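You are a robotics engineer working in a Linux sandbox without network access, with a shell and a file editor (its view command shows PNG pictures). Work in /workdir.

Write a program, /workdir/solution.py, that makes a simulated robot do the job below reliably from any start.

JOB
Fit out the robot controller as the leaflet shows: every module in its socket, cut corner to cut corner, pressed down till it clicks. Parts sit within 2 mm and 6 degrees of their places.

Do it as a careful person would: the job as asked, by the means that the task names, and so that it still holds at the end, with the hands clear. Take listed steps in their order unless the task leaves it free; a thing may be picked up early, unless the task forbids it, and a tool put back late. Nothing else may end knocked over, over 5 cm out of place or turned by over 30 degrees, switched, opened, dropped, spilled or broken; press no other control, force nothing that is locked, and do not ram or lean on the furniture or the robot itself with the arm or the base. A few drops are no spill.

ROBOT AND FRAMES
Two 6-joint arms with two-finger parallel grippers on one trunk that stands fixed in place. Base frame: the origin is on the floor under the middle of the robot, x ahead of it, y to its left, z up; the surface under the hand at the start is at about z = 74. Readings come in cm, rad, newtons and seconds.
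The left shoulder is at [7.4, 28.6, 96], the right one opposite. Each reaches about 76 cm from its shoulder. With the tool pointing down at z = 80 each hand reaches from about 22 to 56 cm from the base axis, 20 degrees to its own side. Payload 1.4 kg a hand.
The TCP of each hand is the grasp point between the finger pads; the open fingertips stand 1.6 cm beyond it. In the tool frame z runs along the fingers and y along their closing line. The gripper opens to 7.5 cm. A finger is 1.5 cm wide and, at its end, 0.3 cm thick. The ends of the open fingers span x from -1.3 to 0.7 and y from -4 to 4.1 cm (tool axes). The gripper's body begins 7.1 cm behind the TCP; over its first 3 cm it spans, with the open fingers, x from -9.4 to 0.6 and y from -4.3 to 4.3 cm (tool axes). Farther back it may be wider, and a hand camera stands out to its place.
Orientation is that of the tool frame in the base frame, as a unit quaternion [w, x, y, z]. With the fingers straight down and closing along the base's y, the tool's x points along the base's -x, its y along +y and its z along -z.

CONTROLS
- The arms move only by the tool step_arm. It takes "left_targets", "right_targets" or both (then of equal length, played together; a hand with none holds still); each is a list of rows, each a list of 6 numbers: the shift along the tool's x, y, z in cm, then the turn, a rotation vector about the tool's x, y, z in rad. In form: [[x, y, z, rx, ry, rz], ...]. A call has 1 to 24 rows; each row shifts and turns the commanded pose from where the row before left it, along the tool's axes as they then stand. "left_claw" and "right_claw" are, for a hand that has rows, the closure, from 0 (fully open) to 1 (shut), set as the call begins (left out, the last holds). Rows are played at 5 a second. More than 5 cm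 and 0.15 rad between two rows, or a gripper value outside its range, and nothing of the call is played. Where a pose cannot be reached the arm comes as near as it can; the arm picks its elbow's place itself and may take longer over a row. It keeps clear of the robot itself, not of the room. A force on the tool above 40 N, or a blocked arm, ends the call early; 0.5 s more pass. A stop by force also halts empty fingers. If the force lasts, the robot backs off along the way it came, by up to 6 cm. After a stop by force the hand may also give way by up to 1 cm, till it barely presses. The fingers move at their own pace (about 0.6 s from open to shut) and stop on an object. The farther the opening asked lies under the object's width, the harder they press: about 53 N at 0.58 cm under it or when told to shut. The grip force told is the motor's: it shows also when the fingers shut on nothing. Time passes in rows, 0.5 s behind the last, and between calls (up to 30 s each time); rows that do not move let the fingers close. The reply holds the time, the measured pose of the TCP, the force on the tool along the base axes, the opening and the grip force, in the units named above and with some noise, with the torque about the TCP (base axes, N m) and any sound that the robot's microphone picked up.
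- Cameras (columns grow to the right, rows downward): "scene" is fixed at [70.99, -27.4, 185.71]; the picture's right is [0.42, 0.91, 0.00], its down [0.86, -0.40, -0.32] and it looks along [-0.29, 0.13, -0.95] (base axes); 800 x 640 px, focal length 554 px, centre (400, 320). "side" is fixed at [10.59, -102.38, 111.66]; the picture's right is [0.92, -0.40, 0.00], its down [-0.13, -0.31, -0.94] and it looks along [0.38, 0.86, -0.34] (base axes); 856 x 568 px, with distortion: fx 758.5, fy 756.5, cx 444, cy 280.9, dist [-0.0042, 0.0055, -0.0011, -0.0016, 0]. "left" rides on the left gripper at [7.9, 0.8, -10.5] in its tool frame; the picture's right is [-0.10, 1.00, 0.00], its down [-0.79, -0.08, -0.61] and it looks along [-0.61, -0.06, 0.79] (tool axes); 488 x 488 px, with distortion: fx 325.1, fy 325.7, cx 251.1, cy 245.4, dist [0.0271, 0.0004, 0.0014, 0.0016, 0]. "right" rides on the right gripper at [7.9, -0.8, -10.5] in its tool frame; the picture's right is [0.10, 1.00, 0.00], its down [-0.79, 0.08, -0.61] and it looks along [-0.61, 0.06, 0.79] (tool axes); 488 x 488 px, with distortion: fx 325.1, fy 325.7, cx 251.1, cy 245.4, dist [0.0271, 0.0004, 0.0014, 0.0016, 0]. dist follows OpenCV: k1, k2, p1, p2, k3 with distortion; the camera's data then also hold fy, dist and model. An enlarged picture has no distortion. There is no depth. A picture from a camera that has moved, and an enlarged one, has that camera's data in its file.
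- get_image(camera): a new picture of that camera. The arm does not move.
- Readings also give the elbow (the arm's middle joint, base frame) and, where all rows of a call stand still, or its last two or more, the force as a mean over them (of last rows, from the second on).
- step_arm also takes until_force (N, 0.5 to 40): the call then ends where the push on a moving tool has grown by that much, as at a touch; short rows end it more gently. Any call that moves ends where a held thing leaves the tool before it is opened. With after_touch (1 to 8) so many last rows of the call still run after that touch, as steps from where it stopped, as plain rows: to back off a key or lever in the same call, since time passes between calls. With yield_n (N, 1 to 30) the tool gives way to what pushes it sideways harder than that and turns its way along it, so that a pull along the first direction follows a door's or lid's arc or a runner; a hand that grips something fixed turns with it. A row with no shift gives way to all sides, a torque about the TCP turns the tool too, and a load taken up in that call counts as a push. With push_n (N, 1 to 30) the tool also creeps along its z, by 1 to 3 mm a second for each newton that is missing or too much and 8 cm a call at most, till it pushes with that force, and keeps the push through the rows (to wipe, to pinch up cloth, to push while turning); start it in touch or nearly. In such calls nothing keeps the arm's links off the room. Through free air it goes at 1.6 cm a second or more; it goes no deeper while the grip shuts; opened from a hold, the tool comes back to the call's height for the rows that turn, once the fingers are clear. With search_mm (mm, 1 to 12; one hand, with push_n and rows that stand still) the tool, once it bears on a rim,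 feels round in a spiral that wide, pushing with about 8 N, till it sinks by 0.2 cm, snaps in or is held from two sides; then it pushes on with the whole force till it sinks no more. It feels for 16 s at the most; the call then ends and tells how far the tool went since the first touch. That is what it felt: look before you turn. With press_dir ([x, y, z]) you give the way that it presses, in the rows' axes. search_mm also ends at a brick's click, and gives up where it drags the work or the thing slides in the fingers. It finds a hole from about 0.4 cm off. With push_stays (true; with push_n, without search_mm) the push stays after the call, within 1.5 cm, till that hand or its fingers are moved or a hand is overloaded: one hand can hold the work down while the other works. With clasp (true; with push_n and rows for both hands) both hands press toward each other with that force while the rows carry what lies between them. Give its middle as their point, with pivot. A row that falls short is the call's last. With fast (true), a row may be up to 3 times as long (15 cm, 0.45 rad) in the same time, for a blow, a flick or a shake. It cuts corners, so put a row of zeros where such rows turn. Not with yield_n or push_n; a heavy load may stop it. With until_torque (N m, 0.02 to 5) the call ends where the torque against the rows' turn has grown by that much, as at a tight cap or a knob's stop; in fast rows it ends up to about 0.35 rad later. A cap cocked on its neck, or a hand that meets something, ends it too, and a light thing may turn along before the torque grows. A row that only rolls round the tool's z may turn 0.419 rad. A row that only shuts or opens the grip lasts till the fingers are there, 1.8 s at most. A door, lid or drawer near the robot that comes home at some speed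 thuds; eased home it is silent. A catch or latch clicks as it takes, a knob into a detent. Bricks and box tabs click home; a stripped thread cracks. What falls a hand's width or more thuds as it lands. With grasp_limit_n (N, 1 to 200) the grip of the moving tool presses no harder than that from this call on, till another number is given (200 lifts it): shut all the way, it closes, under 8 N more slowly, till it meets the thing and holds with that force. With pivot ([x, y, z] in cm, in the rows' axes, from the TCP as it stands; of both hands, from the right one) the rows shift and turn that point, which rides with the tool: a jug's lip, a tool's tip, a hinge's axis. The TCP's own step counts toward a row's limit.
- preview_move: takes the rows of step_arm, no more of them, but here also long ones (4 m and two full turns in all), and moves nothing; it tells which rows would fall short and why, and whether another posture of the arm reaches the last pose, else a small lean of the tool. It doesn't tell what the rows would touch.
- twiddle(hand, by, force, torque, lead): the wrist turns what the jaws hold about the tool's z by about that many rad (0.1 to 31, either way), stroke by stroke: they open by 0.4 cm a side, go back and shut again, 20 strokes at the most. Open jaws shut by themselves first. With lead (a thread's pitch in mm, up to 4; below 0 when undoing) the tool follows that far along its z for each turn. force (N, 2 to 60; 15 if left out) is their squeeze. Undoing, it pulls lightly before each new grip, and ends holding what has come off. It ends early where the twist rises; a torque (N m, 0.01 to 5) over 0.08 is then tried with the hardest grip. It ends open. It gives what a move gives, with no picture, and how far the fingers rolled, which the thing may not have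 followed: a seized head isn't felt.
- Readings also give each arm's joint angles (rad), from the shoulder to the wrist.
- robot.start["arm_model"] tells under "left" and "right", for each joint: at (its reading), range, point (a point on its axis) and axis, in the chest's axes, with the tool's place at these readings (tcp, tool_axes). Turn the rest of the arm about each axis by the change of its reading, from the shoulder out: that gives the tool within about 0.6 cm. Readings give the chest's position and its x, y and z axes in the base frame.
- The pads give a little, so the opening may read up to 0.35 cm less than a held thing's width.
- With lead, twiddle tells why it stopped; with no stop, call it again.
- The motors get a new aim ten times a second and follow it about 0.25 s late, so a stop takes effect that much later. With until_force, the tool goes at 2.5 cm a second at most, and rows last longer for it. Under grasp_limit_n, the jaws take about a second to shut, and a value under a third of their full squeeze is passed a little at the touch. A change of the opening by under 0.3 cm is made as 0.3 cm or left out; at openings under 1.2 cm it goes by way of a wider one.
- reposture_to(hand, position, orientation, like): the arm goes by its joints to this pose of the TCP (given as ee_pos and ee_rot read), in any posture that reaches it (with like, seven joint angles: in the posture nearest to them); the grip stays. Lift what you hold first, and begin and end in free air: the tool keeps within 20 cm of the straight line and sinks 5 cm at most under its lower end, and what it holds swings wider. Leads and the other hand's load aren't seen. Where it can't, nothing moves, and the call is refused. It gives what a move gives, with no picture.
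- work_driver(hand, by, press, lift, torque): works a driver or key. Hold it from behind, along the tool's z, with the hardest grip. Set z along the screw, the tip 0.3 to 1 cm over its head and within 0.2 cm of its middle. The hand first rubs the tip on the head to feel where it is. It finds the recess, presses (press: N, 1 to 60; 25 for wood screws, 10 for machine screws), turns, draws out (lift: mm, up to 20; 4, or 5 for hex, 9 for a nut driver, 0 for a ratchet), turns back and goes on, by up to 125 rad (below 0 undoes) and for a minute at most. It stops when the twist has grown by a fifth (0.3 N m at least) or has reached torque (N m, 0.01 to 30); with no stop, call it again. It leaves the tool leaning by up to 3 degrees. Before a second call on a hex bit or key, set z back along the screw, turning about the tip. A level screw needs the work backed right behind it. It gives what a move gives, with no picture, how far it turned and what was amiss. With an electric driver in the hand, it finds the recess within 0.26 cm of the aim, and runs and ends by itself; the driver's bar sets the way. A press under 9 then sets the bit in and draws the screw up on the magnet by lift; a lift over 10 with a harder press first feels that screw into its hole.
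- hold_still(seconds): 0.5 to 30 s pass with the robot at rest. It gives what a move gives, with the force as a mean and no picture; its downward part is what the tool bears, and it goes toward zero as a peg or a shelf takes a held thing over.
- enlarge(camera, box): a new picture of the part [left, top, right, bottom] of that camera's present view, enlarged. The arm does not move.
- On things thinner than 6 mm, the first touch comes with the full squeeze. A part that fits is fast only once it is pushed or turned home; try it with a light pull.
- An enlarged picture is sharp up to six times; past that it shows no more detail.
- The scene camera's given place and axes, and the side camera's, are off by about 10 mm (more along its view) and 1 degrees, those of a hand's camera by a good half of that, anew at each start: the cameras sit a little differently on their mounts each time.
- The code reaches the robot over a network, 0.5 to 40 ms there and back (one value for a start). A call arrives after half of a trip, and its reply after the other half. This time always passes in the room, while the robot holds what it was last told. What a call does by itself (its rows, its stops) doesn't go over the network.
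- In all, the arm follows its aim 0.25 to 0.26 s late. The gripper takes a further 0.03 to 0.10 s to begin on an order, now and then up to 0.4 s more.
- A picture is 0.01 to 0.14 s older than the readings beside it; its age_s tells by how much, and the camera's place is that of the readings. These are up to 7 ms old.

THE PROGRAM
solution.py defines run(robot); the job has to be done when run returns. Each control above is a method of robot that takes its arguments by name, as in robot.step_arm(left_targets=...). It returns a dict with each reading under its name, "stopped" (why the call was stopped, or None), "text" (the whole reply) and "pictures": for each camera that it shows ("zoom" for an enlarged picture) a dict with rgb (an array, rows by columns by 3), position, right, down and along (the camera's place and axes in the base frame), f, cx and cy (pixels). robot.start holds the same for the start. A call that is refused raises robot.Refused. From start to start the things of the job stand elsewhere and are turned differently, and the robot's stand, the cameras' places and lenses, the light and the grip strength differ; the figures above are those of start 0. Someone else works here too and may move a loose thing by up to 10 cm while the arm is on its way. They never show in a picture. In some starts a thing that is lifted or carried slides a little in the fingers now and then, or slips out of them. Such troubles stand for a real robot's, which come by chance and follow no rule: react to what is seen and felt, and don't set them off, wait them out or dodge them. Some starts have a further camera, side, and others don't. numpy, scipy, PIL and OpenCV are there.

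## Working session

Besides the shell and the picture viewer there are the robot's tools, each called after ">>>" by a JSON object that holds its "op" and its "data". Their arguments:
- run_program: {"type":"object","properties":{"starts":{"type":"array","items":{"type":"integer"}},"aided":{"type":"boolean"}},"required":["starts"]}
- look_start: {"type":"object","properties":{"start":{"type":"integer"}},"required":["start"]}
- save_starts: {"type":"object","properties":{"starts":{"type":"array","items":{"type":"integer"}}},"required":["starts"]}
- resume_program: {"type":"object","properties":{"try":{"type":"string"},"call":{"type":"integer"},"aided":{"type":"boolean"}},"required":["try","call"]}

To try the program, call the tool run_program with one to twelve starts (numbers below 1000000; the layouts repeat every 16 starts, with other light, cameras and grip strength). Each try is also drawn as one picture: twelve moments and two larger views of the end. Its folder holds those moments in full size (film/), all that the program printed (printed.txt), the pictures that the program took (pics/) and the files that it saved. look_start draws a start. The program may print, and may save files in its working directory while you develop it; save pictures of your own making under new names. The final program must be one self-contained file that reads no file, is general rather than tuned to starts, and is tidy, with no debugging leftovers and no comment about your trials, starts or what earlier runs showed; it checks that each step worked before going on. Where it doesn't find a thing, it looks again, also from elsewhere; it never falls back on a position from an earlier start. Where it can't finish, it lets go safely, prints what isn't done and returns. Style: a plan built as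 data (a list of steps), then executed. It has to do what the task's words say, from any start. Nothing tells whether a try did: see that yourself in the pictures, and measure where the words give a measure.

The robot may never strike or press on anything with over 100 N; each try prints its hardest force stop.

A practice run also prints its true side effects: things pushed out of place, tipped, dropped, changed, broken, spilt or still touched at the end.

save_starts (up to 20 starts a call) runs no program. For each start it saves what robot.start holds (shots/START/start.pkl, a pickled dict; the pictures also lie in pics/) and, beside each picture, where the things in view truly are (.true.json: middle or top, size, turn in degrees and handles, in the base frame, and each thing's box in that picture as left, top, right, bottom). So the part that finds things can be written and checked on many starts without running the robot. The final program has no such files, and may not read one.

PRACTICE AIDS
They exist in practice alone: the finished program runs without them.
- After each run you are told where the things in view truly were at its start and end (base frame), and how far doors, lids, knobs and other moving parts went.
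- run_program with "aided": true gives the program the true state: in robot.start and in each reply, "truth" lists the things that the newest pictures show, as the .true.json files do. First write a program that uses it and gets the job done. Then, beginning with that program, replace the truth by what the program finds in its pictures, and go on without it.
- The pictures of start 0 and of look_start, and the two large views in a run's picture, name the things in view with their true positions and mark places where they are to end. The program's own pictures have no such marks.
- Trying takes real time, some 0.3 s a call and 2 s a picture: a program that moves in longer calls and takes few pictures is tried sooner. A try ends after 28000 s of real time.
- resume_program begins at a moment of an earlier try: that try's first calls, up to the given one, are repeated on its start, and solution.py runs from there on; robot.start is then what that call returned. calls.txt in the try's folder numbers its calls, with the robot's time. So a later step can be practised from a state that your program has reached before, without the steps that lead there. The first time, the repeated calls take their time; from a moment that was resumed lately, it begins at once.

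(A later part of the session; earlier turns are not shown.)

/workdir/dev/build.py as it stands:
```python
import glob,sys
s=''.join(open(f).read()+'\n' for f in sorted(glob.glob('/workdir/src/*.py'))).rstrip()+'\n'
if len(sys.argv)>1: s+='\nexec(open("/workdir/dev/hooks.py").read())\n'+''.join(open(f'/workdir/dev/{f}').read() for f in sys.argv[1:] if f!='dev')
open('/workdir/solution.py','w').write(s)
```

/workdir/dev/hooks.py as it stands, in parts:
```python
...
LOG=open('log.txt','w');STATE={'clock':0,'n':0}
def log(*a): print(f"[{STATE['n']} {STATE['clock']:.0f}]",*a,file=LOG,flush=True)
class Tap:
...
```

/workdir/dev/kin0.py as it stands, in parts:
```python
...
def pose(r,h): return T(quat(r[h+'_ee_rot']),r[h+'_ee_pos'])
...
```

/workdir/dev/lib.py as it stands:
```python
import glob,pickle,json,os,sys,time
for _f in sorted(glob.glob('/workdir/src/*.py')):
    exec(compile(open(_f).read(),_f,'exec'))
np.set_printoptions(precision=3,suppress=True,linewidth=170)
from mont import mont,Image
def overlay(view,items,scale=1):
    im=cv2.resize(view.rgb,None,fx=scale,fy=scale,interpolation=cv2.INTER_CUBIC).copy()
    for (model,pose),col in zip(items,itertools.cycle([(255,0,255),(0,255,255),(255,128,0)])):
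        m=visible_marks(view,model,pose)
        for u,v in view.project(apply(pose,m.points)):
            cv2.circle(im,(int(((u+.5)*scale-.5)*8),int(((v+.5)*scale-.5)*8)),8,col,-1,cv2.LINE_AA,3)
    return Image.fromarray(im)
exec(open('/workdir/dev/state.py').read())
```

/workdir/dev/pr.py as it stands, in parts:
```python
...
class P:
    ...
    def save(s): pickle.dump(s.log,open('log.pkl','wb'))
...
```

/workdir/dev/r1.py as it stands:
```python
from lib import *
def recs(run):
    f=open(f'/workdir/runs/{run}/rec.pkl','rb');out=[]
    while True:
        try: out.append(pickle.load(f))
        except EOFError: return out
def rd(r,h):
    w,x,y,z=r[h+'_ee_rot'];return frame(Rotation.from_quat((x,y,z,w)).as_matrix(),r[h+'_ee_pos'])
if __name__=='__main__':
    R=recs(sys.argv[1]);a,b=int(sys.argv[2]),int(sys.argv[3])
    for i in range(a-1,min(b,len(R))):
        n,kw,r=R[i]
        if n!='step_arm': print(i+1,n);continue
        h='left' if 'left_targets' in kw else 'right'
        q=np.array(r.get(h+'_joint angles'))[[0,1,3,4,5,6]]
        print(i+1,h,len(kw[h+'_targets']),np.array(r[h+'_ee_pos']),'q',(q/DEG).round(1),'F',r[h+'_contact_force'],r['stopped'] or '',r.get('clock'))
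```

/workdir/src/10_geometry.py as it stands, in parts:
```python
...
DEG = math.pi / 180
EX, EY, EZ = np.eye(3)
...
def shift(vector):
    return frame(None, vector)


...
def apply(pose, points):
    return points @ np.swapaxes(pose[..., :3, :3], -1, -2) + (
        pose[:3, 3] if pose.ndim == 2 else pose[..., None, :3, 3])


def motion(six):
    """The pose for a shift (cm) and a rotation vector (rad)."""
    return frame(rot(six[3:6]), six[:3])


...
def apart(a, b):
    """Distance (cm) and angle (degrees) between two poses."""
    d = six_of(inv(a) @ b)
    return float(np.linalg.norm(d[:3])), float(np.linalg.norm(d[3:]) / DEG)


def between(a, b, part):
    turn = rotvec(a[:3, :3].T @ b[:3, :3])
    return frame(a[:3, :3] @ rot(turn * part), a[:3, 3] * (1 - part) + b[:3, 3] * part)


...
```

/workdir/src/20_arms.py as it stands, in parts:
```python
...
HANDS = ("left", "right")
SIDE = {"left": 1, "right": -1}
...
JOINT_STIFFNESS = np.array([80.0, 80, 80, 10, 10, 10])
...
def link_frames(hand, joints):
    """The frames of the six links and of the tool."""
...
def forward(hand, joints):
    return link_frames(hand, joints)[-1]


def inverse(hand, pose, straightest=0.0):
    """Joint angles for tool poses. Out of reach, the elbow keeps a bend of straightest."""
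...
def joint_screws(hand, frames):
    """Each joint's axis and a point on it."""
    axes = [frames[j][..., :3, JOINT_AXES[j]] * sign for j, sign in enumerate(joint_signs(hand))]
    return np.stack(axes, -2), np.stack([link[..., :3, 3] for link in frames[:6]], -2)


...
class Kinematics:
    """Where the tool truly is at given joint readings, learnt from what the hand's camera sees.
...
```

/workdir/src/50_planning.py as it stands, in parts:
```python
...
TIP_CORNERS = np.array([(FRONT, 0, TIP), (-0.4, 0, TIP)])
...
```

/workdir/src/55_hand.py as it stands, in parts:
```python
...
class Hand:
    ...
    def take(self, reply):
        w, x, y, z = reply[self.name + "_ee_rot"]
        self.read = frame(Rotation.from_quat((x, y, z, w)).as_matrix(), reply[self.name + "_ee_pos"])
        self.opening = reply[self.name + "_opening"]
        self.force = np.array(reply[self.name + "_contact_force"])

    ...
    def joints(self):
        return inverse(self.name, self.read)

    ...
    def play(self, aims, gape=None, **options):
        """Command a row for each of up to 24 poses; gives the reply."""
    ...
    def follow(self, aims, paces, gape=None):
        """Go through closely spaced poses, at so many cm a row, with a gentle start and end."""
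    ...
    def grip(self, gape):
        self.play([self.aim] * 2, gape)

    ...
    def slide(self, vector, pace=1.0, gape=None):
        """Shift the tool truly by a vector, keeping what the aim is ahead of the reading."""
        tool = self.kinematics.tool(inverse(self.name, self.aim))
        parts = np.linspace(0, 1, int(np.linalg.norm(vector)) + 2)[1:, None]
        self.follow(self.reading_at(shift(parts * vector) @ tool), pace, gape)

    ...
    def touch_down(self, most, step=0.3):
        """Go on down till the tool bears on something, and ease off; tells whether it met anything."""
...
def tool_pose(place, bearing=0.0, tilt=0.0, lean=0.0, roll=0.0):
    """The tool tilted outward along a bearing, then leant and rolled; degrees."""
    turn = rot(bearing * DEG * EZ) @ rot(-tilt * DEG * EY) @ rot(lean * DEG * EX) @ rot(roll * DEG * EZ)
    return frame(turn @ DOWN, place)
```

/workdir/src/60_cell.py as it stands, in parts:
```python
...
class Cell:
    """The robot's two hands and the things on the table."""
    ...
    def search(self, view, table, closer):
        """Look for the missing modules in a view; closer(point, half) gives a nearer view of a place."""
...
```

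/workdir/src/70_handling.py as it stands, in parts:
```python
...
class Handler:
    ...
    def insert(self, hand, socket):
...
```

```bash
cd /workdir/dev; cat > r3.py <<'E'
from r1 import *
S=pickle.load(open('/workdir/shots/6/start.pkl','rb'))
for j in S['arm_model']['left']['joints'] if 'joints' in S['arm_model']['left'] else S['arm_model']['left'].items(): print(j)
R=recs('013_start6')
aim=rd(S,'left')
for i,(n,kw,r) in enumerate(R):
    if n=='step_arm' and 'left_targets' in kw:
        if i+1 in (36,38,40,41,42): aim=last
        qs=[]
        for row in kw['left_targets']: aim=aim@motion(np.array(row));qs.append(inverse('left',aim))
        last=rd(r,'left')
        q=np.array(r.get('left_joint angles'))[[0,1,3,4,5,6]]
        print(i+1,'aim',(qs[-1]/DEG).round(1),'maxq4',round(np.max(qs,0)[3]/DEG,1),'read',(q/DEG).round(1),[l[-18:] for l in r['text'].split('\n') if 'left joints allow' in l])
E
python r3.py
```

```text
('at', [-0.5229, 0.09163, 0.0, 1.78268, 1.27287, 1.57848, -0.52482])
('range', [[-2.58309, 3.01942], [-1.53589, 2.05949], [0.0, 0.0], [0.03491, 3.05433], [-1.53589, 1.53589], [0.03491, 3.10669], [-2.05949, 2.05949]])
('point', [[6.0, 30.0, -4.09], [7.73, 31.0, 0.0], [7.73, 31.0, 0.0], [9.83, 32.2, 26.29], [31.64, 44.77, 24.69], [35.02, 46.73, 17.27], [31.57, 44.77, 13.76]])
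('axis', [[0.0, 0.0, -1.0], [-0.4993, 0.8664, 0.0], [0.0, 0.0, 0.0], [-0.4993, 0.8664, 0.0], [-0.4993, 0.8664, 0.0], [0.8664, 0.4993, -0.0056], [0.0087, -0.0038, 1.0]])
('slides', [False, False, False, False, False, False, False])
('tcp', [27.06, 44.83, 0.7])
('tool_axes', [[-1.0, 0.002, 0.0087], [0.002, 1.0, 0.0038], [-0.0087, 0.0038, -1.0]])
1 aim [-90.   -1.5  99.2  82.2  90.   -0. ] maxq4 82.2 read [-89.8  -1.6  99.1  82.2  90.2   0.1] ['f: [2.094, -2.094]']
24 aim [-19.   23.8  82.2  62.3  90.2   0.5] maxq4 81.2 read [-19.1  23.8  81.9  62.5  90.1   0.9] ['f: [2.094, -2.094]']
25 aim [31.3 41.7 70.1 48.2 90.3  0.8] maxq4 61.6 read [31.1 41.6 69.8 48.4 90.2  0.8] ['f: [2.094, -2.094]']
26 aim [31.3 42.3 72.5 45.2 90.3  0.8] maxq4 47.5 read [31.2 42.  72.1 45.6 90.2  0.8] ['f: [2.094, -2.094]']
27 aim [31.3 42.3 72.5 45.2 90.3  0.8] maxq4 45.2 read [31.2 42.  72.1 45.6 90.2  0.8] ['f: [2.094, -2.094]']
29 aim [20.  57.7 34.9 76.6 60.1 60.3] maxq4 76.6 read [20.  57.4 36.  75.  60.3 60. ] ['f: [0.175, -0.873]']
30 aim [20.  56.5 40.7 72.  60.1 60.3] maxq4 75.5 read [20.1 57.3 39.5 72.5 60.3 60.2] ['f: [0.349, -0.873]']
31 aim [20.  56.5 40.7 72.  60.1 60.3] maxq4 72.0 read [20.1 57.3 39.5 72.5 60.3 60.2] ['f: [0.349, -0.873]']
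33 aim [27.7 58.4 37.8 75.9 75.6 -9.2] maxq4 75.9 read [27.5 58.4 38.4 75.6 75.6 -9.1] ['of: [1.92, -2.269]']
34 aim [ 35.1  60.2  35.1  79.7  90.4 -75.4] maxq4 79.7 read [ 34.8  60.8  34.6  76.4  90.2 -75. ] ['f: [0.698, -0.175]']
35 aim [ 35.1  60.2  35.1  79.7  90.4 -75.4] maxq4 79.7 read [ 34.8  60.8  34.6  76.4  90.1 -75. ] ['f: [0.698, -0.175]']
36 aim [ 35.1  60.2  35.1  79.7  90.4 -75.4] maxq4 79.7 read [ 35.1  60.1  35.3  77.1  90.5 -75.7] ['f: [0.698, -0.175]']
37 aim [ 35.1  60.2  35.1  79.7  90.4 -75.4] maxq4 79.7 read [ 35.1  60.1  35.2  77.1  90.5 -75.7] ['f: [0.698, -0.175]']
38 aim [ 35.1  60.2  35.1  79.7  90.4 -75.4] maxq4 79.7 read [ 35.1  59.9  34.7  76.7  90.5 -75.6] ['z of: [0.698, 0.0]']
39 aim [ 35.1  60.2  35.1  79.7  90.4 -75.4] maxq4 79.7 read [ 35.1  60.   35.   76.5  90.5 -75.7] ['z of: [0.698, 0.0]']
40 aim [ 35.1  60.2  35.1  79.7  90.4 -75.4] maxq4 79.7 read [ 35.   59.8  35.9  77.3  90.4 -75.4] ['z of: [0.698, 0.0]']
41 aim [-26.7  29.5  67.2  79.7  90.2 -38.2] maxq4 79.7 read [ 29.1  56.3  40.4  78.3  91.6 -72.1] ['z of: [0.698, 0.0]']
42 aim [-13.2  65.7  13.8  96.7  91.2 -12.7] maxq4 96.7 read [ 28.4  56.3  39.6  78.   91.6 -71.2] ['z of: [0.698, 0.0]']
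43 aim [-13.2  65.7  13.8  96.7  91.2 -12.7] maxq4 96.7 read [ 28.4  56.3  39.6  78.   91.6 -71.2] ['z of: [0.698, 0.0]']
```

View /workdir/runs/013_start6/film/10_56s.png

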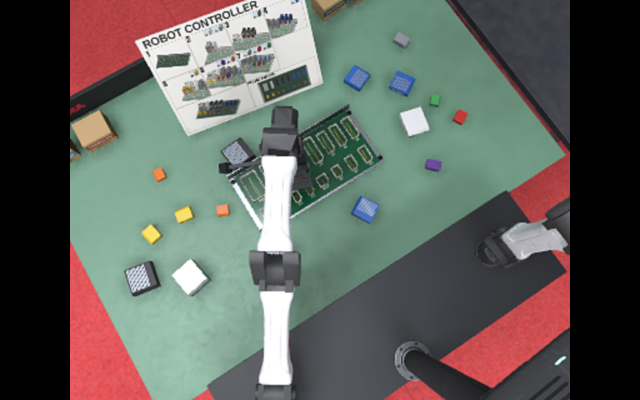

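```bash
cd /workdir/dev; cat > r4.py <<'E'
from r1 import *
import re
rows=[]
for run in ('012_start0','012_start8','013_start1','013_start10','013_start11','013_start6'):
    for n,kw,r in recs(run):
        for h in HANDS:
            m=re.search(h+r" joints allow a turn about the tool's z of: \[(.*), (.*)\]",r['text'])
            if m and h+'_joint angles' in r:
                q=np.array(r[h+'_joint angles'])[[0,1,3,4,5,6]]/DEG
                a,b=float(m[1])/DEG,float(m[2])/DEG
                rows.append((SIDE[h],*q,a,b))
        for l in r['text'].split('\n'):
            if 'out of reach' in l: print(run,l[:200],[(np.array(r[h+'_joint angles'])[[0,1,3,4,5,6]]/DEG).round(0) for h in HANDS if h in l[:6]])
A=np.unique(np.round(rows),axis=0)
np.save('/tmp/roll.npy',A)
# limit in q6
for s in (1,-1):
    B=A[A[:,0]==s]
    lo=B[:,6]-s*B[:,7];hi=B[:,6]-s*B[:,8]
    lo,hi=np.minimum(lo,hi),np.maximum(lo,hi)
    odd=(lo>-105)|(hi<105)
    print(s,len(B),odd.sum(),'max q4 normal',np.sort(B[~odd][:,4])[-10:])
    C=np.column_stack([B[odd][:,[3,4,5,6]],lo[odd],hi[odd]]);C=C[np.argsort(C[:,1])]
    print(C[::max(1,len(C)//30)])
E
python r4.py
```

```text
013_start6 left hand out of reach, approached as far as the arm can: row 3 (row 3: joint 4 at its end (1 is at the shoulder); short by 3.7 cm and 0.105 rad) [array([ 29.,  56.,  40.,  78.,  92., -72.])]
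013_start6 left hand out of reach, approached as far as the arm can: row 1 (row 1: joint 4 at its end (1 is at the shoulder); short by 0.8 cm and 0.035 rad) [array([ 28.,  56.,  40.,  78.,  92., -71.])]
1 1923 181 max q4 normal [83. 83. 83. 83. 83. 85. 85. 85. 86. 87.]
[[ 148.  -55.  101.    6.  -84.  116.]
 [ 149.  -52.  101.    6.  -94.  116.]
 [ 147.  -45.  103.   15.  -75.  115.]
 [ 147.  -41.  104.   15.  -85.  115.]
 [ 147.  -37.  104.   15.  -95.  115.]
 [ 126.  -26.   89.   -4. -114.   36.]
 [  50.   -3.  118.  105.   55.  115.]
 [  53.   -2.  118.  105.   45.  115.]
 [ 140.   28.   96.   30.  -70.  120.]
 [ 123.   41.  117.  -45. -115.   45.]
 [  89.   46.  147.  105.  -85.  115.]
 [  88.   50.  147.  105.  -85.  115.]
 [  50.   52.  137. -108. -118.  -78.]
 [ 126.   53.  129.  -33.  -53.   57.]
 [  50.   55.  137. -109. -109.  -79.]
 [  44.   61.   61.   62.   22.  112.]
 [  63.   62.   56. -104. -114.  -24.]
 [  62.   63.  120.   99.   29.  109.]
 [  46.   63.   72.  -70. -110.  -30.]
 [  46.   64.   72.  -70. -110.  -30.]
 [ 104.   65.  111.  -30.  -40.   90.]
 [  33.   66.   63.  -89. -109.  -79.]
 [  53.   67.   79. -101. -111.  -61.]
 [  42.   68.   72.  -70. -110.  -50.]
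 [ 103.   72.  112.  -30.  -30.  120.]
 [  41.   75.   90.  -75. -115.  -55.]
 [  35.   77.   91.  -76. -116.  -76.]
 [  31.   78.  120.  -60. -110.  -50.]
 [  41.   80.   65.   60.   40.  110.]
 [  71.   83.  125.  -53. -113.    7.]
 [  85.   88.  100.   -9. -119.   -9.]]
-1 1472 178 max q4 normal [82. 82. 82. 82. 82. 82. 82. 82. 82. 83.]
[[ 144.  -58.   78.   -7.  -97.  123.]
 [ 147.  -54.  104.    9.  -81.  119.]
 [ 146.  -51.  105.   10.  -80.  120.]
 [ 147.  -48.   78.  -12. -102.  118.]
 [ 145.  -46.  104.   10.  -80.  120.]
 [ 144.  -45.  104.   11.  -79.  121.]
 [ 144.  -41.  104.   11.  -99.  121.]
 [ 125.   12.   86.   -8.  -68.  122.]
 [ 134.   28.   91.   -7.  -87.  123.]
 [  96.   34.  139.   93.  -67.  113.]
 [  96.   36.  139.   94.  -66.  114.]
 [  63.   44.   50.  112.   42.  112.]
 [  63.   45.   50.  111.   41.  111.]
 [ 123.   46.  109.  -34.  -44.   66.]
 [ 123.   47.  109.  -34.  -34.   66.]
 [ 122.   49.  108.  -34.  -44.  126.]
 [  63.   51.   50.  105.   25.  115.]
 [  30.   55.   49.  110.  110.  110.]
 [  55.   57.   89.   88.   38.  108.]
 [  55.   58.   89.   88.   38.  108.]
 [  54.   59.   89.   88.   48.  108.]
 [  54.   60.   92.  -93. -113.  -53.]
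 [  37.   61.   91.  -76. -116.  -66.]
 [  52.   62.   89.   88.   48.  118.]
 [  57.   62.   91.  104.   44.  114.]
 [  57.   63.   91.  103.   43.  113.]
 [  53.   64.   91.  -94. -114.  -54.]
 [  54.   65.   91.  -76. -116.   -6.]
 [  56.   65.   91.  104.   64.  114.]
 [  55.   66.   92.  104.   64.  114.]
 [  54.   67.   91.  -76. -116.  -16.]
 [  48.   69.  120.   98.   68.  118.]
 [  43.   73.  120.   98.   78.  118.]
 [  44.   79.   65.   60.   30.  110.]
 [  66.   81.   65. -100. -110.  -50.]
 [  35.   83.   65.  -90. -110.  -80.]]
```

View /workdir/runs/013_start6/film.png

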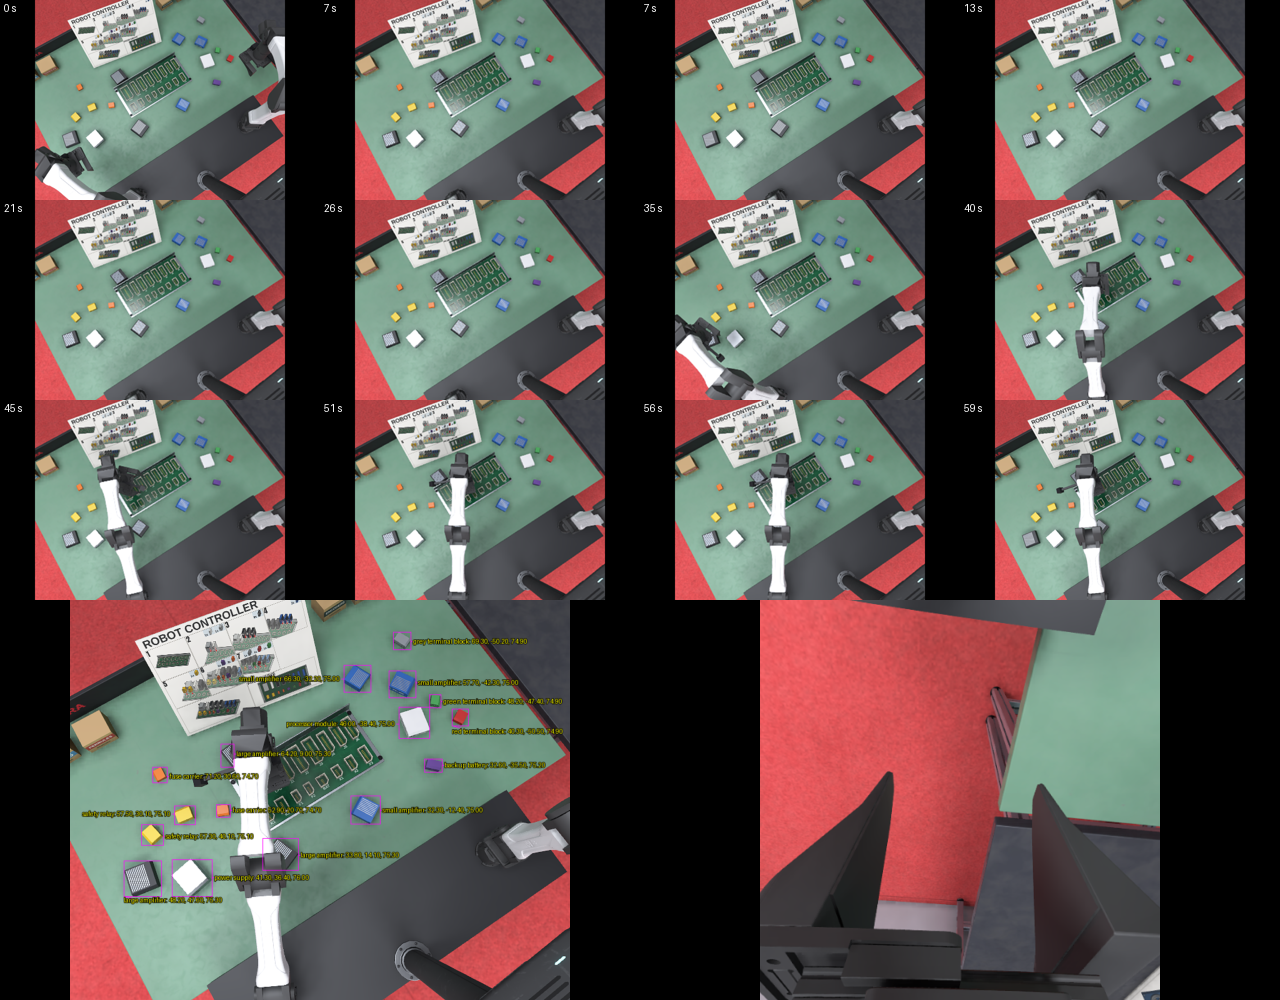

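```bash
cd /workdir/dev; cat > r5.py <<'E'
from r1 import *
rows=[]
for run in ('012_start0','012_start8','013_start1','013_start10','013_start11','013_start6'):
    for n,kw,r in recs(run):
        for h in HANDS:
            if n=='step_arm' and h+'_targets' in kw:
                q=np.array(r[h+'_joint angles'])[[0,1,3,4,5,6]]/DEG
                if q[3]>68 and abs(q[5])>25: rows.append((int(run.split('start')[1]),SIDE[h],*q[2:]))
A=np.unique(np.round(np.array(rows)/[1,1,5,1,3,3])*[1,1,5,1,3,3],axis=0);print(A[np.argsort(A[:,3])].astype(int))
E
python r5.py; grep calibrated ../runs/01[23]*/log.txt
```

```text
[[  1   1  45  68  72 -69]
 [  1   1  50  68  90 -54]
 [  1   1  65  68 120 -54]
 ...
 [  1   1  55  84  66 -99]
 [  8   1  55  84  66 -99]
 [  0  -1  40  87  90 -78]]
../runs/012_start0/log.txt:[70 102] calibrated left 10 [ 0.26 -1.34 -0.49] [ 0.58 -1.17  0.32  1.98  2.44 -3.88]
../runs/012_start0/log.txt:[116 182] calibrated right 10 [ 0.48 -1.12 -0.46] [ 0.38 -0.25  0.08  2.05  1.03  2.8 ]
../runs/012_start8/log.txt:[66 100] calibrated left 10 [ 0.15 -0.27  0.01] [ 0.07 -0.56  0.15 -1.77 -0.03 -2.19]
../runs/012_start8/log.txt:[111 173] calibrated right 10 [ 1.86  0.17 -0.69] [ 0.05 -0.62 -0.65  3.57  0.46 -5.04]
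../runs/013_start1/log.txt:[68 112] calibrated left 10 [1.25 1.19 0.11] [-1.19  0.14  0.26 -0.07 -1.08  2.57]
../runs/013_start1/log.txt:[112 181] calibrated right 10 [ 1.45  1.2  -0.05] [ 1.15 -0.35  0.02 -1.95  0.46 -4.29]
../runs/013_start10/log.txt:[68 109] calibrated left 10 [-2.55  0.15 -0.01] [-0.04 -0.4  -0.   -2.46  0.55  3.37]
../runs/013_start10/log.txt:[115 189] calibrated right 10 [-1.29 -0.   -0.27] [-0.32 -0.84  0.34  0.16 -1.46  0.6 ]
../runs/013_start11/log.txt:[65 98] calibrated left 10 [1.78 1.5  0.1 ] [ 0.08 -0.02  0.54  2.01 -2.09  8.38]
../runs/013_start11/log.txt:[109 168] calibrated right 10 [1.71 0.25 0.11] [ 0.26  0.07 -0.34  3.04  1.45  2.64]
```

```bash
cd /workdir/dev; grep -n "STOPPED" ../runs/013_start11/log.txt | cut -c1-150 | head -5;  grep -n "STOPPED" ../runs/013_start10/log.txt | cut -c1-150 | head -12; cat > r6.py <<'E'
from r1 import *
def aims(run):
    R=recs(run);S=pickle.load(open(f"/workdir/shots/{int(run.split('start')[1])%16}/start.pkl",'rb'))
    aim={h:rd(S,h) for h in HANDS};out=[]
    for i,(n,kw,r) in enumerate(R):
        if n!='step_arm': continue
        h='left' if 'left_targets' in kw else 'right'
        A=[]
        for row in kw[h+'_targets']: aim[h]=aim[h]@motion(np.array(row));A.append(aim[h])
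        out.append((i+1,h,A,rd(r,h),r))
        if r['stopped']: aim[h]=rd(r,h)
    return out
if __name__=='__main__':
  for run in sys.argv[1:]:
    O=aims(run);print(run);big=[]
    for k,(i,h,A,p,r) in enumerate(O):
        lead=inverse(h,A[-1])-inverse(h,p);far,turn=apart(A[-1],p)
        if r['stopped'] and 'block' in r['stopped']:
            _,h0,A0,p0,r0=O[k-1];l0=inverse(h,A0[-1])-inverse(h,p0)
            print(i,h,'lead',lead.round(2),'far %.1f turn %.1f'%(far,turn),'dt %.1f n %d'%(r['clock']-r0['clock'],len(A)),'| prev',l0.round(2),'%.1f %.1f'%apart(A0[-1],p0),r0[h+'_contact_force'],'q',(inverse(h,p)/DEG).round(0))
        elif not r['stopped']: big.append((*np.abs(lead),np.linalg.norm(lead),far,turn))
    print('max ok',np.max(big,0))
E
python r6.py 013_start11 013_start10 013_start1 012_start0 | cut -c1-260
```

```text
216:[510 627] STOPPED stopped in row 3 (right hand): the arm was blocked; the commanded pose is now the measured one
228:[531 659] STOPPED stopped in row 3 (left hand): the arm was blocked (hand on something outside); the commanded pose is now the measured one
238:[551 678] STOPPED stopped in row 3 (left hand): the arm was blocked (hand on something outside); the commanded pose is now the measured one
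249:[575 700] STOPPED stopped in row 3 (left hand): the arm was blocked (hand on something outside); the commanded pose is now the measured one
259:[595 718] STOPPED stopped in row 3 (left hand): the arm was blocked (hand on something outside); the commanded pose is now the measured one
46:[141 230] STOPPED stopped in row 5 (left hand): the arm was blocked (hand on something outside); the commanded pose is now the measured one
48:[142 233] STOPPED stopped in row 9 (left hand): the arm was blocked (hand on something outside); the commanded pose is now the measured one
50:[143 236] STOPPED stopped in row 7 (left hand): the arm was blocked (hand on something outside); the commanded pose is now the measured one
52:[144 238] STOPPED stopped in row 7 (left hand): the arm was blocked (hand on something outside); the commanded pose is now the measured one
54:[145 240] STOPPED stopped in row 7 (left hand): the arm was blocked (hand on something outside); the commanded pose is now the measured one
56:[146 243] STOPPED stopped in row 7 (left hand): the arm was blocked (hand on something outside); the commanded pose is now the measured one
58:[147 245] STOPPED stopped in row 7 (left hand): the arm was blocked (hand on something outside); the commanded pose is now the measured one
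60:[148 248] STOPPED stopped in row 7 (left hand): the arm was blocked (hand on something outside); the commanded pose is now the measured one
013_start11
510 right lead [-0.01  0.16  0.07  0.16 -0.06  0.01] far 15.3 turn 22.3 dt 1.6 n 3 | prev [-0.01  0.12  0.07  0.12 -0.04  0.01] 12.5 17.9 [-2.3, -1.7, 17.1] q [ 34.  62.  53.  26. 111.  25.]
531 left lead [-0.    0.12  0.09  0.21  0.09 -0.05] far 15.0 turn 24.8 dt 1.7 n 3 | prev [-0.    0.1   0.05  0.17  0.06 -0.03] 11.3 18.8 [-1.4, 1.1, 13.3] q [26. 54. 64. 28. 88. 79.]
551 left lead [ 0.    0.11  0.03  0.18  0.06 -0.03] far 11.5 turn 18.9 dt 1.6 n 3 | prev [-0.    0.08  0.02  0.1   0.03 -0.02] 7.8 12.0 [0.7, -0.5, 9.9] q [26. 54. 65. 26. 88. 79.]
575 left lead [ 0.    0.13  0.06  0.2   0.07 -0.03] far 13.9 turn 22.6 dt 1.7 n 3 | prev [ 0.    0.1   0.05  0.12  0.05 -0.02] 10.3 15.9 [-0.4, 0.8, 14.0] q [26. 54. 65. 27. 88. 79.]
595 left lead [-0.    0.11  0.04  0.18  0.06 -0.03] far 11.6 turn 19.1 dt 1.6 n 3 | prev [-0.    0.08  0.03  0.11  0.04 -0.02] 7.9 12.4 [-0.4, 0.3, 10.9] q [26. 54. 65. 26. 89. 79.]
616 left lead [ 0.    0.13  0.06  0.2   0.07 -0.04] far 13.9 turn 22.7 dt 1.7 n 3 | prev [-0.    0.1   0.04  0.13  0.05 -0.02] 10.3 16.1 [1.7, 0.0, 12.9] q [26. 55. 63. 28. 89. 79.]
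637 left lead [-0.    0.1   0.06  0.15  0.06 -0.04] far 11.2 turn 17.9 dt 1.6 n 3 | prev [-0.    0.07  0.04  0.09  0.03 -0.02] 7.8 12.1 [0.3, 0.5, 11.4] q [25. 54. 64. 27. 89. 79.]
658 left lead [ 0.    0.13  0.05  0.22  0.07 -0.03] far 14.0 turn 23.4 dt 1.7 n 3 | prev [-0.    0.1   0.05  0.14  0.04 -0.02] 10.4 16.6 [0.2, 0.2, 14.2] q [26. 54. 66. 26. 89. 79.]
678 left lead [ 0.    0.12  0.07  0.2   0.08 -0.04] far 13.7 turn 22.4 dt 1.6 n 3 | prev [-0.    0.09  0.05  0.14  0.05 -0.03] 10.2 16.3 [-1.6, -0.6, 12.2] q [26. 54. 65. 27. 89. 79.]
698 left lead [ 0.    0.1   0.05  0.16  0.06 -0.03] far 11.7 turn 18.9 dt 1.6 n 3 | prev [-0.    0.08  0.04  0.1   0.03 -0.02] 8.2 12.6 [0.2, 0.5, 10.8] q [26. 54. 65. 26. 88. 79.]
718 left lead [ 0.    0.13  0.04  0.22  0.07 -0.04] far 13.7 turn 22.9 dt 1.6 n 3 | prev [-0.    0.09  0.05  0.12  0.04 -0.03] 10.1 15.6 [0.0, -0.3, 14.0] q [26. 54. 65. 27. 89. 79.]
739 left lead [-0.    0.1   0.05  0.17  0.06 -0.03] far 11.5 turn 18.7 dt 1.6 n 3 | prev [-0.    0.07  0.04  0.1   0.04 -0.02] 7.7 12.0 [0.5, -1.0, 8.8] q [26. 54. 64. 27. 88. 79.]
760 left lead [ 0.    0.13  0.05  0.21  0.07 -0.03] far 13.7 turn 22.7 dt 1.7 n 3 | prev [-0.    0.1   0.05  0.12  0.04 -0.02] 10.1 15.6 [-0.8, 2.6, 12.6] q [26. 54. 65. 27. 89. 79.]
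781 left lead [-0.    0.1   0.05  0.15  0.06 -0.03] far 11.3 turn 18.1 dt 1.7 n 3 | prev [-0.    0.07  0.04  0.09  0.03 -0.02] 7.9 11.8 [-1.1, 0.0, 11.6] q [26. 54. 64. 27. 89. 79.]
max ok [ 0.024  0.16   0.101  0.192  0.104  0.035  0.258 16.378 24.501]
013_start10
141 left lead [-0.    0.05  0.05  0.14 -0.02 -0.02] far 9.3 turn 14.5 dt 2.1 n 5 | prev [-0.   -0.    0.01  0.01  0.    0.  ] 0.6 1.1 [2.2, 0.1, 0.5] q [ 13.  80.  49.  -4. 118. 105.]
142 left lead [-0.01  0.07  0.03  0.18  0.   -0.02] far 10.4 turn 16.6 dt 2.8 n 9 | prev [-0.    0.05  0.05  0.14 -0.02 -0.02] 9.3 14.5 [1.3, -0.7, -0.5] q [ 12.  73.  64. -12. 118. 105.]
143 left lead [-0.01  0.06  0.03  0.19  0.   -0.03] far 10.4 turn 17.1 dt 2.4 n 7 | prev [-0.01  0.07  0.03  0.18  0.   -0.02] 10.4 16.6 [0.9, 0.1, 0.2] q [ 11.  69.  74. -18. 117. 104.]
144 left lead [-0.01  0.07  0.03  0.17 -0.   -0.03] far 10.1 turn 16.5 dt 2.4 n 7 | prev [-0.01  0.06  0.03  0.19  0.   -0.03] 10.4 17.1 [1.0, -0.3, -0.7] q [ 11.  65.  83. -23. 117. 104.]
145 left lead [-0.01  0.05  0.04  0.2   0.01 -0.03] far 9.9 turn 17.2 dt 2.5 n 7 | prev [-0.01  0.07  0.03  0.17 -0.   -0.03] 10.1 16.5 [1.1, -0.7, -1.6] q [ 10.  62.  90. -29. 115. 103.]
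146 left lead [-0.    0.07  0.02  0.18  0.01 -0.02] far 9.4 turn 16.1 dt 2.4 n 7 | prev [-0.01  0.05  0.04  0.2   0.01 -0.03] 9.9 17.2 [0.6, -0.4, 0.3] q [  8.  58.  99. -33. 115. 103.]
147 left lead [-0.01  0.05  0.03  0.19  0.01 -0.03] far 9.3 turn 16.4 dt 2.4 n 7 | prev [-0.    0.07  0.02  0.18  0.01 -0.02] 9.4 16.1 [-0.5, -0.1, -1.0] q [  7.  56. 105. -37. 114. 102.]
148 left lead [-0.01  0.04  0.04  0.21  0.01 -0.03] far 9.6 turn 17.7 dt 2.4 n 7 | prev [-0.01  0.05  0.03  0.19  0.01 -0.03] 9.3 16.4 [-0.1, 0.6, 0.9] q [  6.  55. 110. -43. 113. 101.]
max ok [ 0.068  0.143  0.204  0.14   0.215  0.068  0.276 12.008 18.15 ]
013_start1
max ok [ 0.07   0.146  0.101  0.147  0.224  0.017  0.257 11.791 17.8  ]
012_start0
max ok [ 0.106  0.142  0.097  0.16   0.2    0.019  0.257 11.955 18.698]
```

```bash
cd /workdir/dev; cat t_press.py | head -20; python - <<'E'
import json
for t in json.load(open('/workdir/shots/6/pics/000_scene.true.json')): print(t if isinstance(t,str) else {k:v for k,v in t.items() if k in('name','middle','top')})
E
ls ../shots/6/pics
```

```text
def run(robot):
    try:
        c,a=restore('008_start0',177,Tap(robot));h=a.hand;kind=a.part.kind;seat=c.seat('PSU')
        def rep(t): 
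            p=inv(seat)@h.tool@h.load[1];log(t,'foot',apply(p,-kind.size[2]/2*EZ)+kind.size[2]/2*EZ,'rot',rotvec(p[:3,:3])/DEG,'F',h.force,'lead',inverse(h.name,h.aim)-h.joints,np.array(apart(h.aim,h.read)))
        for k in range(3): h.slide(-0.4*EZ);rep('down')
        pt=apply(h.load[1],np.zeros(3));q=h.joints;old=inverse(h.name,h.aim)
        def go(F):
            old=inverse(h.name,h.aim);new=q+h.straining(pt,np.array(F,float));n=int(np.abs(new-old).sum()/.08)+1
            r=h.play(list(forward(h.name,old+(new-old)*np.linspace(0,1,n+1)[1:,None]))+[forward(h.name,new)]*3);rep(F);return r['stopped']
        for F in [(2,-1,-10),(5,-2,-18),(7,-2,-22),(8,-3,-26),(10,-3,-30),(11,-3,-33),(12,-4,-36)]:
            if go(F): break
        q=h.joints
        for F in [(0,0,-10),(-2,0,-12),(-4,1,-12),(-5,1,-12),(-6,1,-12),(-7,2,-12),(-8,2,-12)]:
            if go(F): break
        go((0,0,0))
    except Exception: traceback.print_exc(file=LOG);print(traceback.format_exc()[-600:])
time_s
things
000_left.json
000_left.png
000_left.true.json
000_right.json
000_right.png
000_right.true.json
000_scene.json
000_scene.png
000_scene.true.json
000_side.json
000_side.png
000_side.true.json
```

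```bash
cd /workdir/dev; python - <<'E'
import json
for t in json.load(open('/workdir/shots/6/pics/000_scene.true.json'))['things']: print({k:v for k,v in t.items() if k in('name','middle','top')})
E
```

```text
{'name': 'power supply'}
{'name': 'processor module'}
{'name': 'large amplifier'}
{'name': 'small amplifier'}
{'name': 'large amplifier'}
{'name': 'small amplifier'}
{'name': 'large amplifier'}
{'name': 'small amplifier'}
{'name': 'safety relay'}
{'name': 'fuse carrier'}
{'name': 'safety relay'}
{'name': 'fuse carrier'}
{'name': 'backup battery'}
{'name': 'green terminal block'}
{'name': 'red terminal block'}
{'name': 'grey terminal block'}
```

```bash
cd /workdir; cat > dev/t_block.py <<'E'
def run(robot):
    try:
        robot=Tap(robot);c=Cell(robot);h=c.hands['left'];tip=TIP_CORNERS.mean(0)
        def sync(hh,pose):
            x,y,z,w=Rotation.from_matrix(pose[:3,:3]).as_quat();q=inverse(hh.name,pose)
            r=robot.reposture_to(hand=hh.name,position=pose[:3,3].tolist(),orientation=[w,x,y,z],like=np.insert(q,2,0).tolist());hh.take(r);hh.aim=pose
            log('sync',np.array(apart(hh.read,pose)),(inverse(hh.name,pose)-hh.joints)/DEG)
        # wrist map
        for name in HANDS:
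            hh=c.hands[name];s=SIDE[name]
            def goq(q):
                q0=inverse(name,hh.aim);n=int(np.abs(q-q0).max()/0.05)+2
                hh.follow(forward(name,np.linspace(q0,q,n)[1:]),4.0)
            base=np.array([0,25,60,60,90,0])*DEG
            sync(hh,forward(name,base))
            for q5 in (60,90,120):
                out=[]
                for q6 in (-110,-90,-75,-55,-30,30,55,75,90,110):
                    q=base.copy();q[4:]=q5*DEG,q6*DEG;goq(q);q[3]=86*DEG
                    try: goq(q)
                    except Trouble as t: log(t)
                    out.append(round(hh.joints[3]/DEG));q[3]=60*DEG;goq(q)
                log('WRIST',name,q5,out)
            goq(base)
        def lead(joints,force):
            links=link_frames(h.name,joints);axes,origins=joint_screws(h.name,links)
            return np.cross(axes,(apply(links[-1],tip)-origins)/100)/JOINT_STIFFNESS[:,None]@force
        def rep(t,r): log(t,'F',h.force,'lead',inverse(h.name,h.aim0)-h.joints,np.array(apart(h.aim0,h.read)),'pos',h.read[:3,3],r['stopped'] or '')
        for spot,tilt in (((65,21),38),((31,28),0)):
            b=math.atan2(spot[1]-30,spot[0]-6)/DEG;above=tool_pose((*spot,81),b,tilt)
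            for mode in ('3N','1N','long','push_n','yield','until','fast','cart'):
                sync(h,above);h.grip(0);h.slide(-3*EZ);h.touch_down(5);q=h.joints;log('MODE',mode,q/DEG)
                def go(F,n=2,**k):
                    old=inverse(h.name,h.aim);new=q+lead(q,-F*EZ)
                    h.aim0=forward(h.name,new);r=h.play(list(forward(h.name,np.linspace(old,new,n+1)[1:]))+[h.aim0],**k);rep(F,r);return r['stopped']
                try:
                  if mode=='long': go(28,22)
                  elif mode=='cart':
                    for k in range(14):
                        h.aim0=shift(-1.5*EZ)@h.aim;r=h.play([h.aim0]*2);rep(k,r)
                        if r['stopped'] or -h.force[2]<-30: break
                  else:
                    for F in np.arange(4,32,1.5 if mode=='1N' else 3):
                        k={'push_n':dict(push_n=float(min(F,30)),press_dir=(h.aim[:3,:3].T@-EZ).tolist()),'yield':dict(yield_n=30),'until':dict(until_force=40),'fast':dict(fast=True)}.get(mode,{})
                        if go(F,**k): break
                except robot.Refused as e: log('REFUSED',e)
                # unload
                for _ in range(8):
                    if abs(h.force[2])<3 and h.read[2,3]>78: break
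                    tgt=between(h.aim,above,min(1,14/max(apart(h.aim,above)[0],1e-3)));h.follow([tgt],2.0)
                    if apart(h.aim,above)[0]<0.1: h.slide(2*EZ)
    except Exception: traceback.print_exc(file=LOG);print(traceback.format_exc()[-600:])
E
python dev/build.py t_block.py
```

```text
(no output)
```

>>> {"op": "run_program", "data": {"starts": [6]}}

```text
start 6: the program ran to its end; ended at 678 s after 537 calls; force stops 0; side effects: none; picture: runs/014_start6/film.png
truly, at the start (base frame, cm): power supply middle [41.3, 36.4, 76.0], turned -21.0 degrees; processor module middle [46.0, -38.4, 75.0], turned -29.0 degrees; large amplifier middle [48.2, 47.6, 75.3], turned -27.0 degrees; small amplifier middle [32.3, -12.4, 75.0], turned -165.0 degrees; large amplifier middle [64.2, 9.0, 75.3], turned -11.0 degrees; small amplifier middle [57.7, -42.3, 75.0], turned 16.0 degrees; large amplifier middle [33.8, 14.1, 75.3], turned -86.0 degrees; small amplifier middle [66.3, -32.2, 75.0], turned 100.0 degrees; safety relay middle [57.5, 30.1, 75.1], turned 160.0 degrees; fuse carrier middle [71.2, 30.6, 74.7], turned -103.0 degrees; safety relay middle [57.3, 40.1, 75.1], turned -89.0 degrees; fuse carrier middle [52.9, 20.7, 74.7], turned -33.0 degrees; backup battery middle [32.6, -35.5, 75.2], turned -51.0 degrees; green terminal block middle [48.2, -47.4, 74.9], turned 31.0 degrees; red terminal block middle [40.3, -50.5, 74.9], turned -84.0 degrees; grey terminal block middle [69.3, -50.2, 74.9], turned -7.0 degrees
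truly, at the end (base frame, cm): power supply middle [41.3, 36.4, 76.0], turned -21.0 degrees; processor module middle [46.0, -38.4, 75.0], turned -29.0 degrees; large amplifier middle [48.2, 47.6, 75.3], turned -27.0 degrees; small amplifier middle [32.3, -12.4, 75.0], turned -165.0 degrees; large amplifier middle [64.2, 9.0, 75.3], turned -11.0 degrees; small amplifier middle [57.7, -42.3, 75.0], turned 16.0 degrees; large amplifier middle [33.8, 14.1, 75.3], turned -86.0 degrees; small amplifier middle [66.3, -32.2, 75.0], turned 100.0 degrees; safety relay middle [57.5, 30.1, 75.1], turned 160.0 degrees; fuse carrier middle [71.2, 30.6, 74.7], turned -103.0 degrees; safety relay middle [57.3, 40.1, 75.1], turned -89.0 degrees; fuse carrier middle [52.9, 20.7, 74.7], turned -33.0 degrees; backup battery middle [32.6, -35.5, 75.2], turned -51.0 degrees; green terminal block middle [48.2, -47.4, 74.9], turned 31.0 degrees; red terminal block middle [40.3, -50.5, 74.9], turned -84.0 degrees; grey terminal block middle [69.3, -50.2, 74.9], turned -7.0 degrees
```

```bash
cd /workdir; grep -v "TEXT\|STOPPED\|grip\|touch" runs/014_start6/log.txt | sed 's/; the commanded pose is now the measured one//' | cut -c1-190 | awk '/MODE|WRIST|REFUSED|stopped|Trace|Error/{if(prev!="")print prev; print; prev=""; next} /sync/{if(prev!="")print prev;prev="";next} {prev=$0}'; grep sync runs/014_start6/log.txt | head -5
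```

```text
[31 50] WRIST left 60 [84, 84, 83, 84, 84, 83, 84, 84, 83, 83]
[62 103] WRIST left 90 [83, 83, 84, 83, 83, 83, 83, 83, 83, 83]
[93 156] WRIST left 120 [83, 83, 83, 83, 83, 83, 83, 83, 83, 83]
[125 210] WRIST right 60 [86, 86, 85, 86, 86, 86, 86, 86, 85, 86]
[156 263] WRIST right 90 [86, 85, 86, 85, 85, 85, 86, 86, 85, 86]
[187 316] WRIST right 120 [86, 86, 85, 85, 86, 85, 85, 86, 86, 86]
[199 330] MODE 3N [ 8.71 61.39 65.57 14.75 90.05  0.19]
[203 335] 13 F [ 2.3 -0.4 12.2] lead [0.   0.08 0.06 0.16 0.   0.  ] [10.64 17.07] pos [64.81 21.01 76.43] 
[204 336] 16 F [-2.2  0.8 -0.3] lead [-0.    0.12  0.07  0.22 -0.    0.  ] [14.34 23.41] pos [65.58 20.9  77.34] stopped in row 3 (left hand): the arm was blocked (hand on something outside)
[216 347] MODE 1N [ 8.69 61.5  65.24 15.06 89.93  0.22]
[223 355] 13.0 F [ 2.6 -0.7 10.2] lead [ 0.    0.09  0.05  0.16 -0.   -0.  ] [10.59 17.15] pos [64.81 21.03 76.42] 
[224 357] 14.5 F [-1.2 -0.7 -0.5] lead [-0.    0.1   0.07  0.19 -0.   -0.  ] [12.97 20.91] pos [65.5  20.87 77.3 ] stopped in row 3 (left hand): the arm was blocked (hand on something outsid
[236 368] MODE long [ 8.7  61.52 65.21 14.99 90.16  0.14]
[237 374] 28 F [-2.9  0.5  1.9] lead [-0.    0.22  0.1   0.41 -0.01  0.  ] [24.55 41.9 ] pos [66.1  20.85 77.95] stopped in row 23 (left hand): the arm was blocked (hand on something outside
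[250 386] MODE push_n [ 8.71 61.46 65.46 14.8  90.02  0.08]
[254 390] 13 F [ 0.6 -0.7 14. ] lead [-0.    0.08  0.06  0.16 -0.   -0.  ] [10.58 17.06] pos [64.82 20.93 76.33] 
[255 392] 16 F [-2.2  1.1  1.2] lead [ 0.    0.12  0.07  0.22 -0.   -0.  ] [14.21 23.06] pos [65.48 20.91 77.26] stopped in row 3 (left hand): the arm was blocked (hand on something outside)
[267 403] MODE yield [ 8.69 61.65 64.97 15.35 89.99  0.08]
[271 407] 13 F [ 1.5 -1.  12. ] lead [-0.    0.08  0.06  0.15 -0.    0.  ] [10.57 16.76] pos [64.82 20.98 76.37] 
[272 409] 16 F [-2.2  0.9  0.5] lead [-0.    0.12  0.07  0.21 -0.    0.  ] [14.15 22.84] pos [65.46 20.93 77.27] stopped in row 3 (left hand): the arm was blocked (hand on something outside)
[285 421] MODE until [ 8.67 61.41 65.55 14.65 90.11  0.01]
[289 428] 13 F [ 2.6 -0.2 10.6] lead [ 0.    0.09  0.05  0.16  0.   -0.  ] [10.62 17.15] pos [64.81 21.06 76.42] 
[290 430] 16 F [-2.1  1.3 -0.2] lead [ 0.    0.12  0.06  0.23 -0.   -0.  ] [14.43 23.72] pos [65.67 20.95 77.4 ] stopped in row 3 (left hand): the arm was blocked (hand on something outside)
[302 442] MODE fast [ 8.71 61.5  65.35 14.75 90.03  0.08]
[306 446] 13 F [ 1.8 -0.6 10.9] lead [ 0.    0.08  0.06  0.16 -0.   -0.  ] [10.65 17.15] pos [64.89 21.05 76.42] 
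[307 448] 16 F [-2.5  1.   0.1] lead [ 0.    0.12  0.07  0.22 -0.   -0.  ] [14.14 23.  ] pos [65.46 20.96 77.23] stopped in row 3 (left hand): the arm was blocked (hand on something outside)
[320 460] MODE cart [ 8.69 61.56 65.15 15.   90.    0.07]
[326 465] 5 F [-18.    3.1  30.8] lead [ 0.    0.16  0.05 -0.24 -0.   -0.  ] [8.52 1.46] pos [65.42 21.07 76.07] 
[343 482] MODE 3N [  4.46  27.2  128.84  23.73  89.89  -0.01]
[353 493] 31 F [-0.7  0.4 23.9] lead [-0.    0.08  0.04 -0.12 -0.   -0.  ] [2.76 0.24] pos [31.18 27.99 75.11] 
[370 508] MODE 1N [  4.46  27.2  128.81  23.76  89.89  -0.01]
[389 530] 31.0 F [ 0.1 -0.7 25. ] lead [-0.    0.08  0.04 -0.12 -0.   -0.  ] [2.74 0.13] pos [31.19 28.02 75.1 ] 
[406 545] MODE long [  4.5   27.32 128.63  23.82  89.89  -0.08]
[407 550] 28 F [ 0.  -0.9 22.6] lead [ 0.    0.07  0.04 -0.11  0.   -0.  ] [2.54 0.29] pos [31.26 27.99 75.17] 
[424 565] MODE push_n [  4.45  27.19 128.83  23.52  89.9   -0.02]
[434 577] 31 F [-0.1 -0.7 30.5] lead [ 0.    0.07  0.05 -0.12 -0.   -0.  ] [2.7  0.35] pos [31.25 28.04 75.03] 
[451 592] MODE yield [  4.44  27.33 128.64  23.91  89.89  -0.04]
[461 603] 31 F [ 0.7 -0.5 24.6] lead [ 0.    0.08  0.04 -0.12  0.    0.  ] [2.77 0.21] pos [31.2  28.05 75.12] 
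[478 618] MODE until [  4.48  27.26 128.78  23.62  90.01   0.12]
[488 630] 31 F [ 1.2  0.  26.2] lead [ 0.    0.08  0.04 -0.12  0.    0.  ] [2.77 0.25] pos [31.2  28.03 75.1 ] 
[505 645] MODE fast [  4.58  27.36 128.56  23.85  89.89   0.11]
[515 656] 31 F [ 0.1 -0.1 24.8] lead [-0.    0.08  0.04 -0.12 -0.   -0.  ] [2.77 0.2 ] pos [31.29 27.96 75.1 ] 
[532 672] MODE cart [  4.6   27.13 129.04  23.6   90.01   0.13]
[1 1] sync [0.28 0.23] [-0.19  0.5  -1.33  1.    0.04 -0.08]
[95 161] sync [0.37 0.83] [-0.31  0.4  -0.34  0.68  0.04  0.04]
[189 321] sync [1.98 1.8 ] [-0.02 -1.64 -0.54  0.4  -0.06 -0.35]
[207 340] sync [0.19 0.25] [ 0.02 -0.31  0.17  0.08  0.11 -0.2 ]
[227 360] sync [0.2  0.61] [ 0.01 -0.33  0.52 -0.78 -0.08 -0.16]
```

```bash
cd /workdir; cat > dev/t_w.py <<'E'
def run(robot):
    try:
        robot=Tap(robot);n='left'
        class H(Hand):
            def __init__(s): s.robot,s.name,s.kinematics=robot,n,Kinematics(n);s.take(robot.start);s.load=None
        h=H();h.aim=forward(n,np.array([35.1,60.2,35.1,79.7,90.4,-75.4])*DEG)
        for cam,box in (('side',[300,0,856,370]),('scene',[250,100,500,300])):
            Image.fromarray(robot.enlarge(camera=cam,box=box)['pictures']['zoom']['rgb']).save(f'z_{cam}.png')
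        def goq(q):
            q=np.array(q)*DEG;q0=inverse(n,h.aim);k=int(np.abs(q-q0).max()/0.05)+2
            h.follow(forward(n,np.linspace(q0,q,k)[1:]),3.0);log(q/DEG,h.joints/DEG,h.force)
        for q in ([35,60,35,70,90,-75],[35,60,35,86,90,-75],[35,60,35,70,90,-40],[35,60,35,86,90,-40],[35,60,35,70,90,0],[35,60,35,86,90,0],[35,50,35,70,90,-75],[35,50,35,86,90,-75],[35,40,35,70,90,-75],[35,40,35,86,90,-75],[35,25,60,86,90,-75],[35,25,70,86,90,-75],[0,25,70,86,90,-75],[0,50,45,86,90,-75],[0,60,35,86,90,-75]): goq(q)
    except Exception: traceback.print_exc(file=LOG);print(traceback.format_exc()[-600:])
E
python dev/build.py t_w.py
```

```text
(no output)
```

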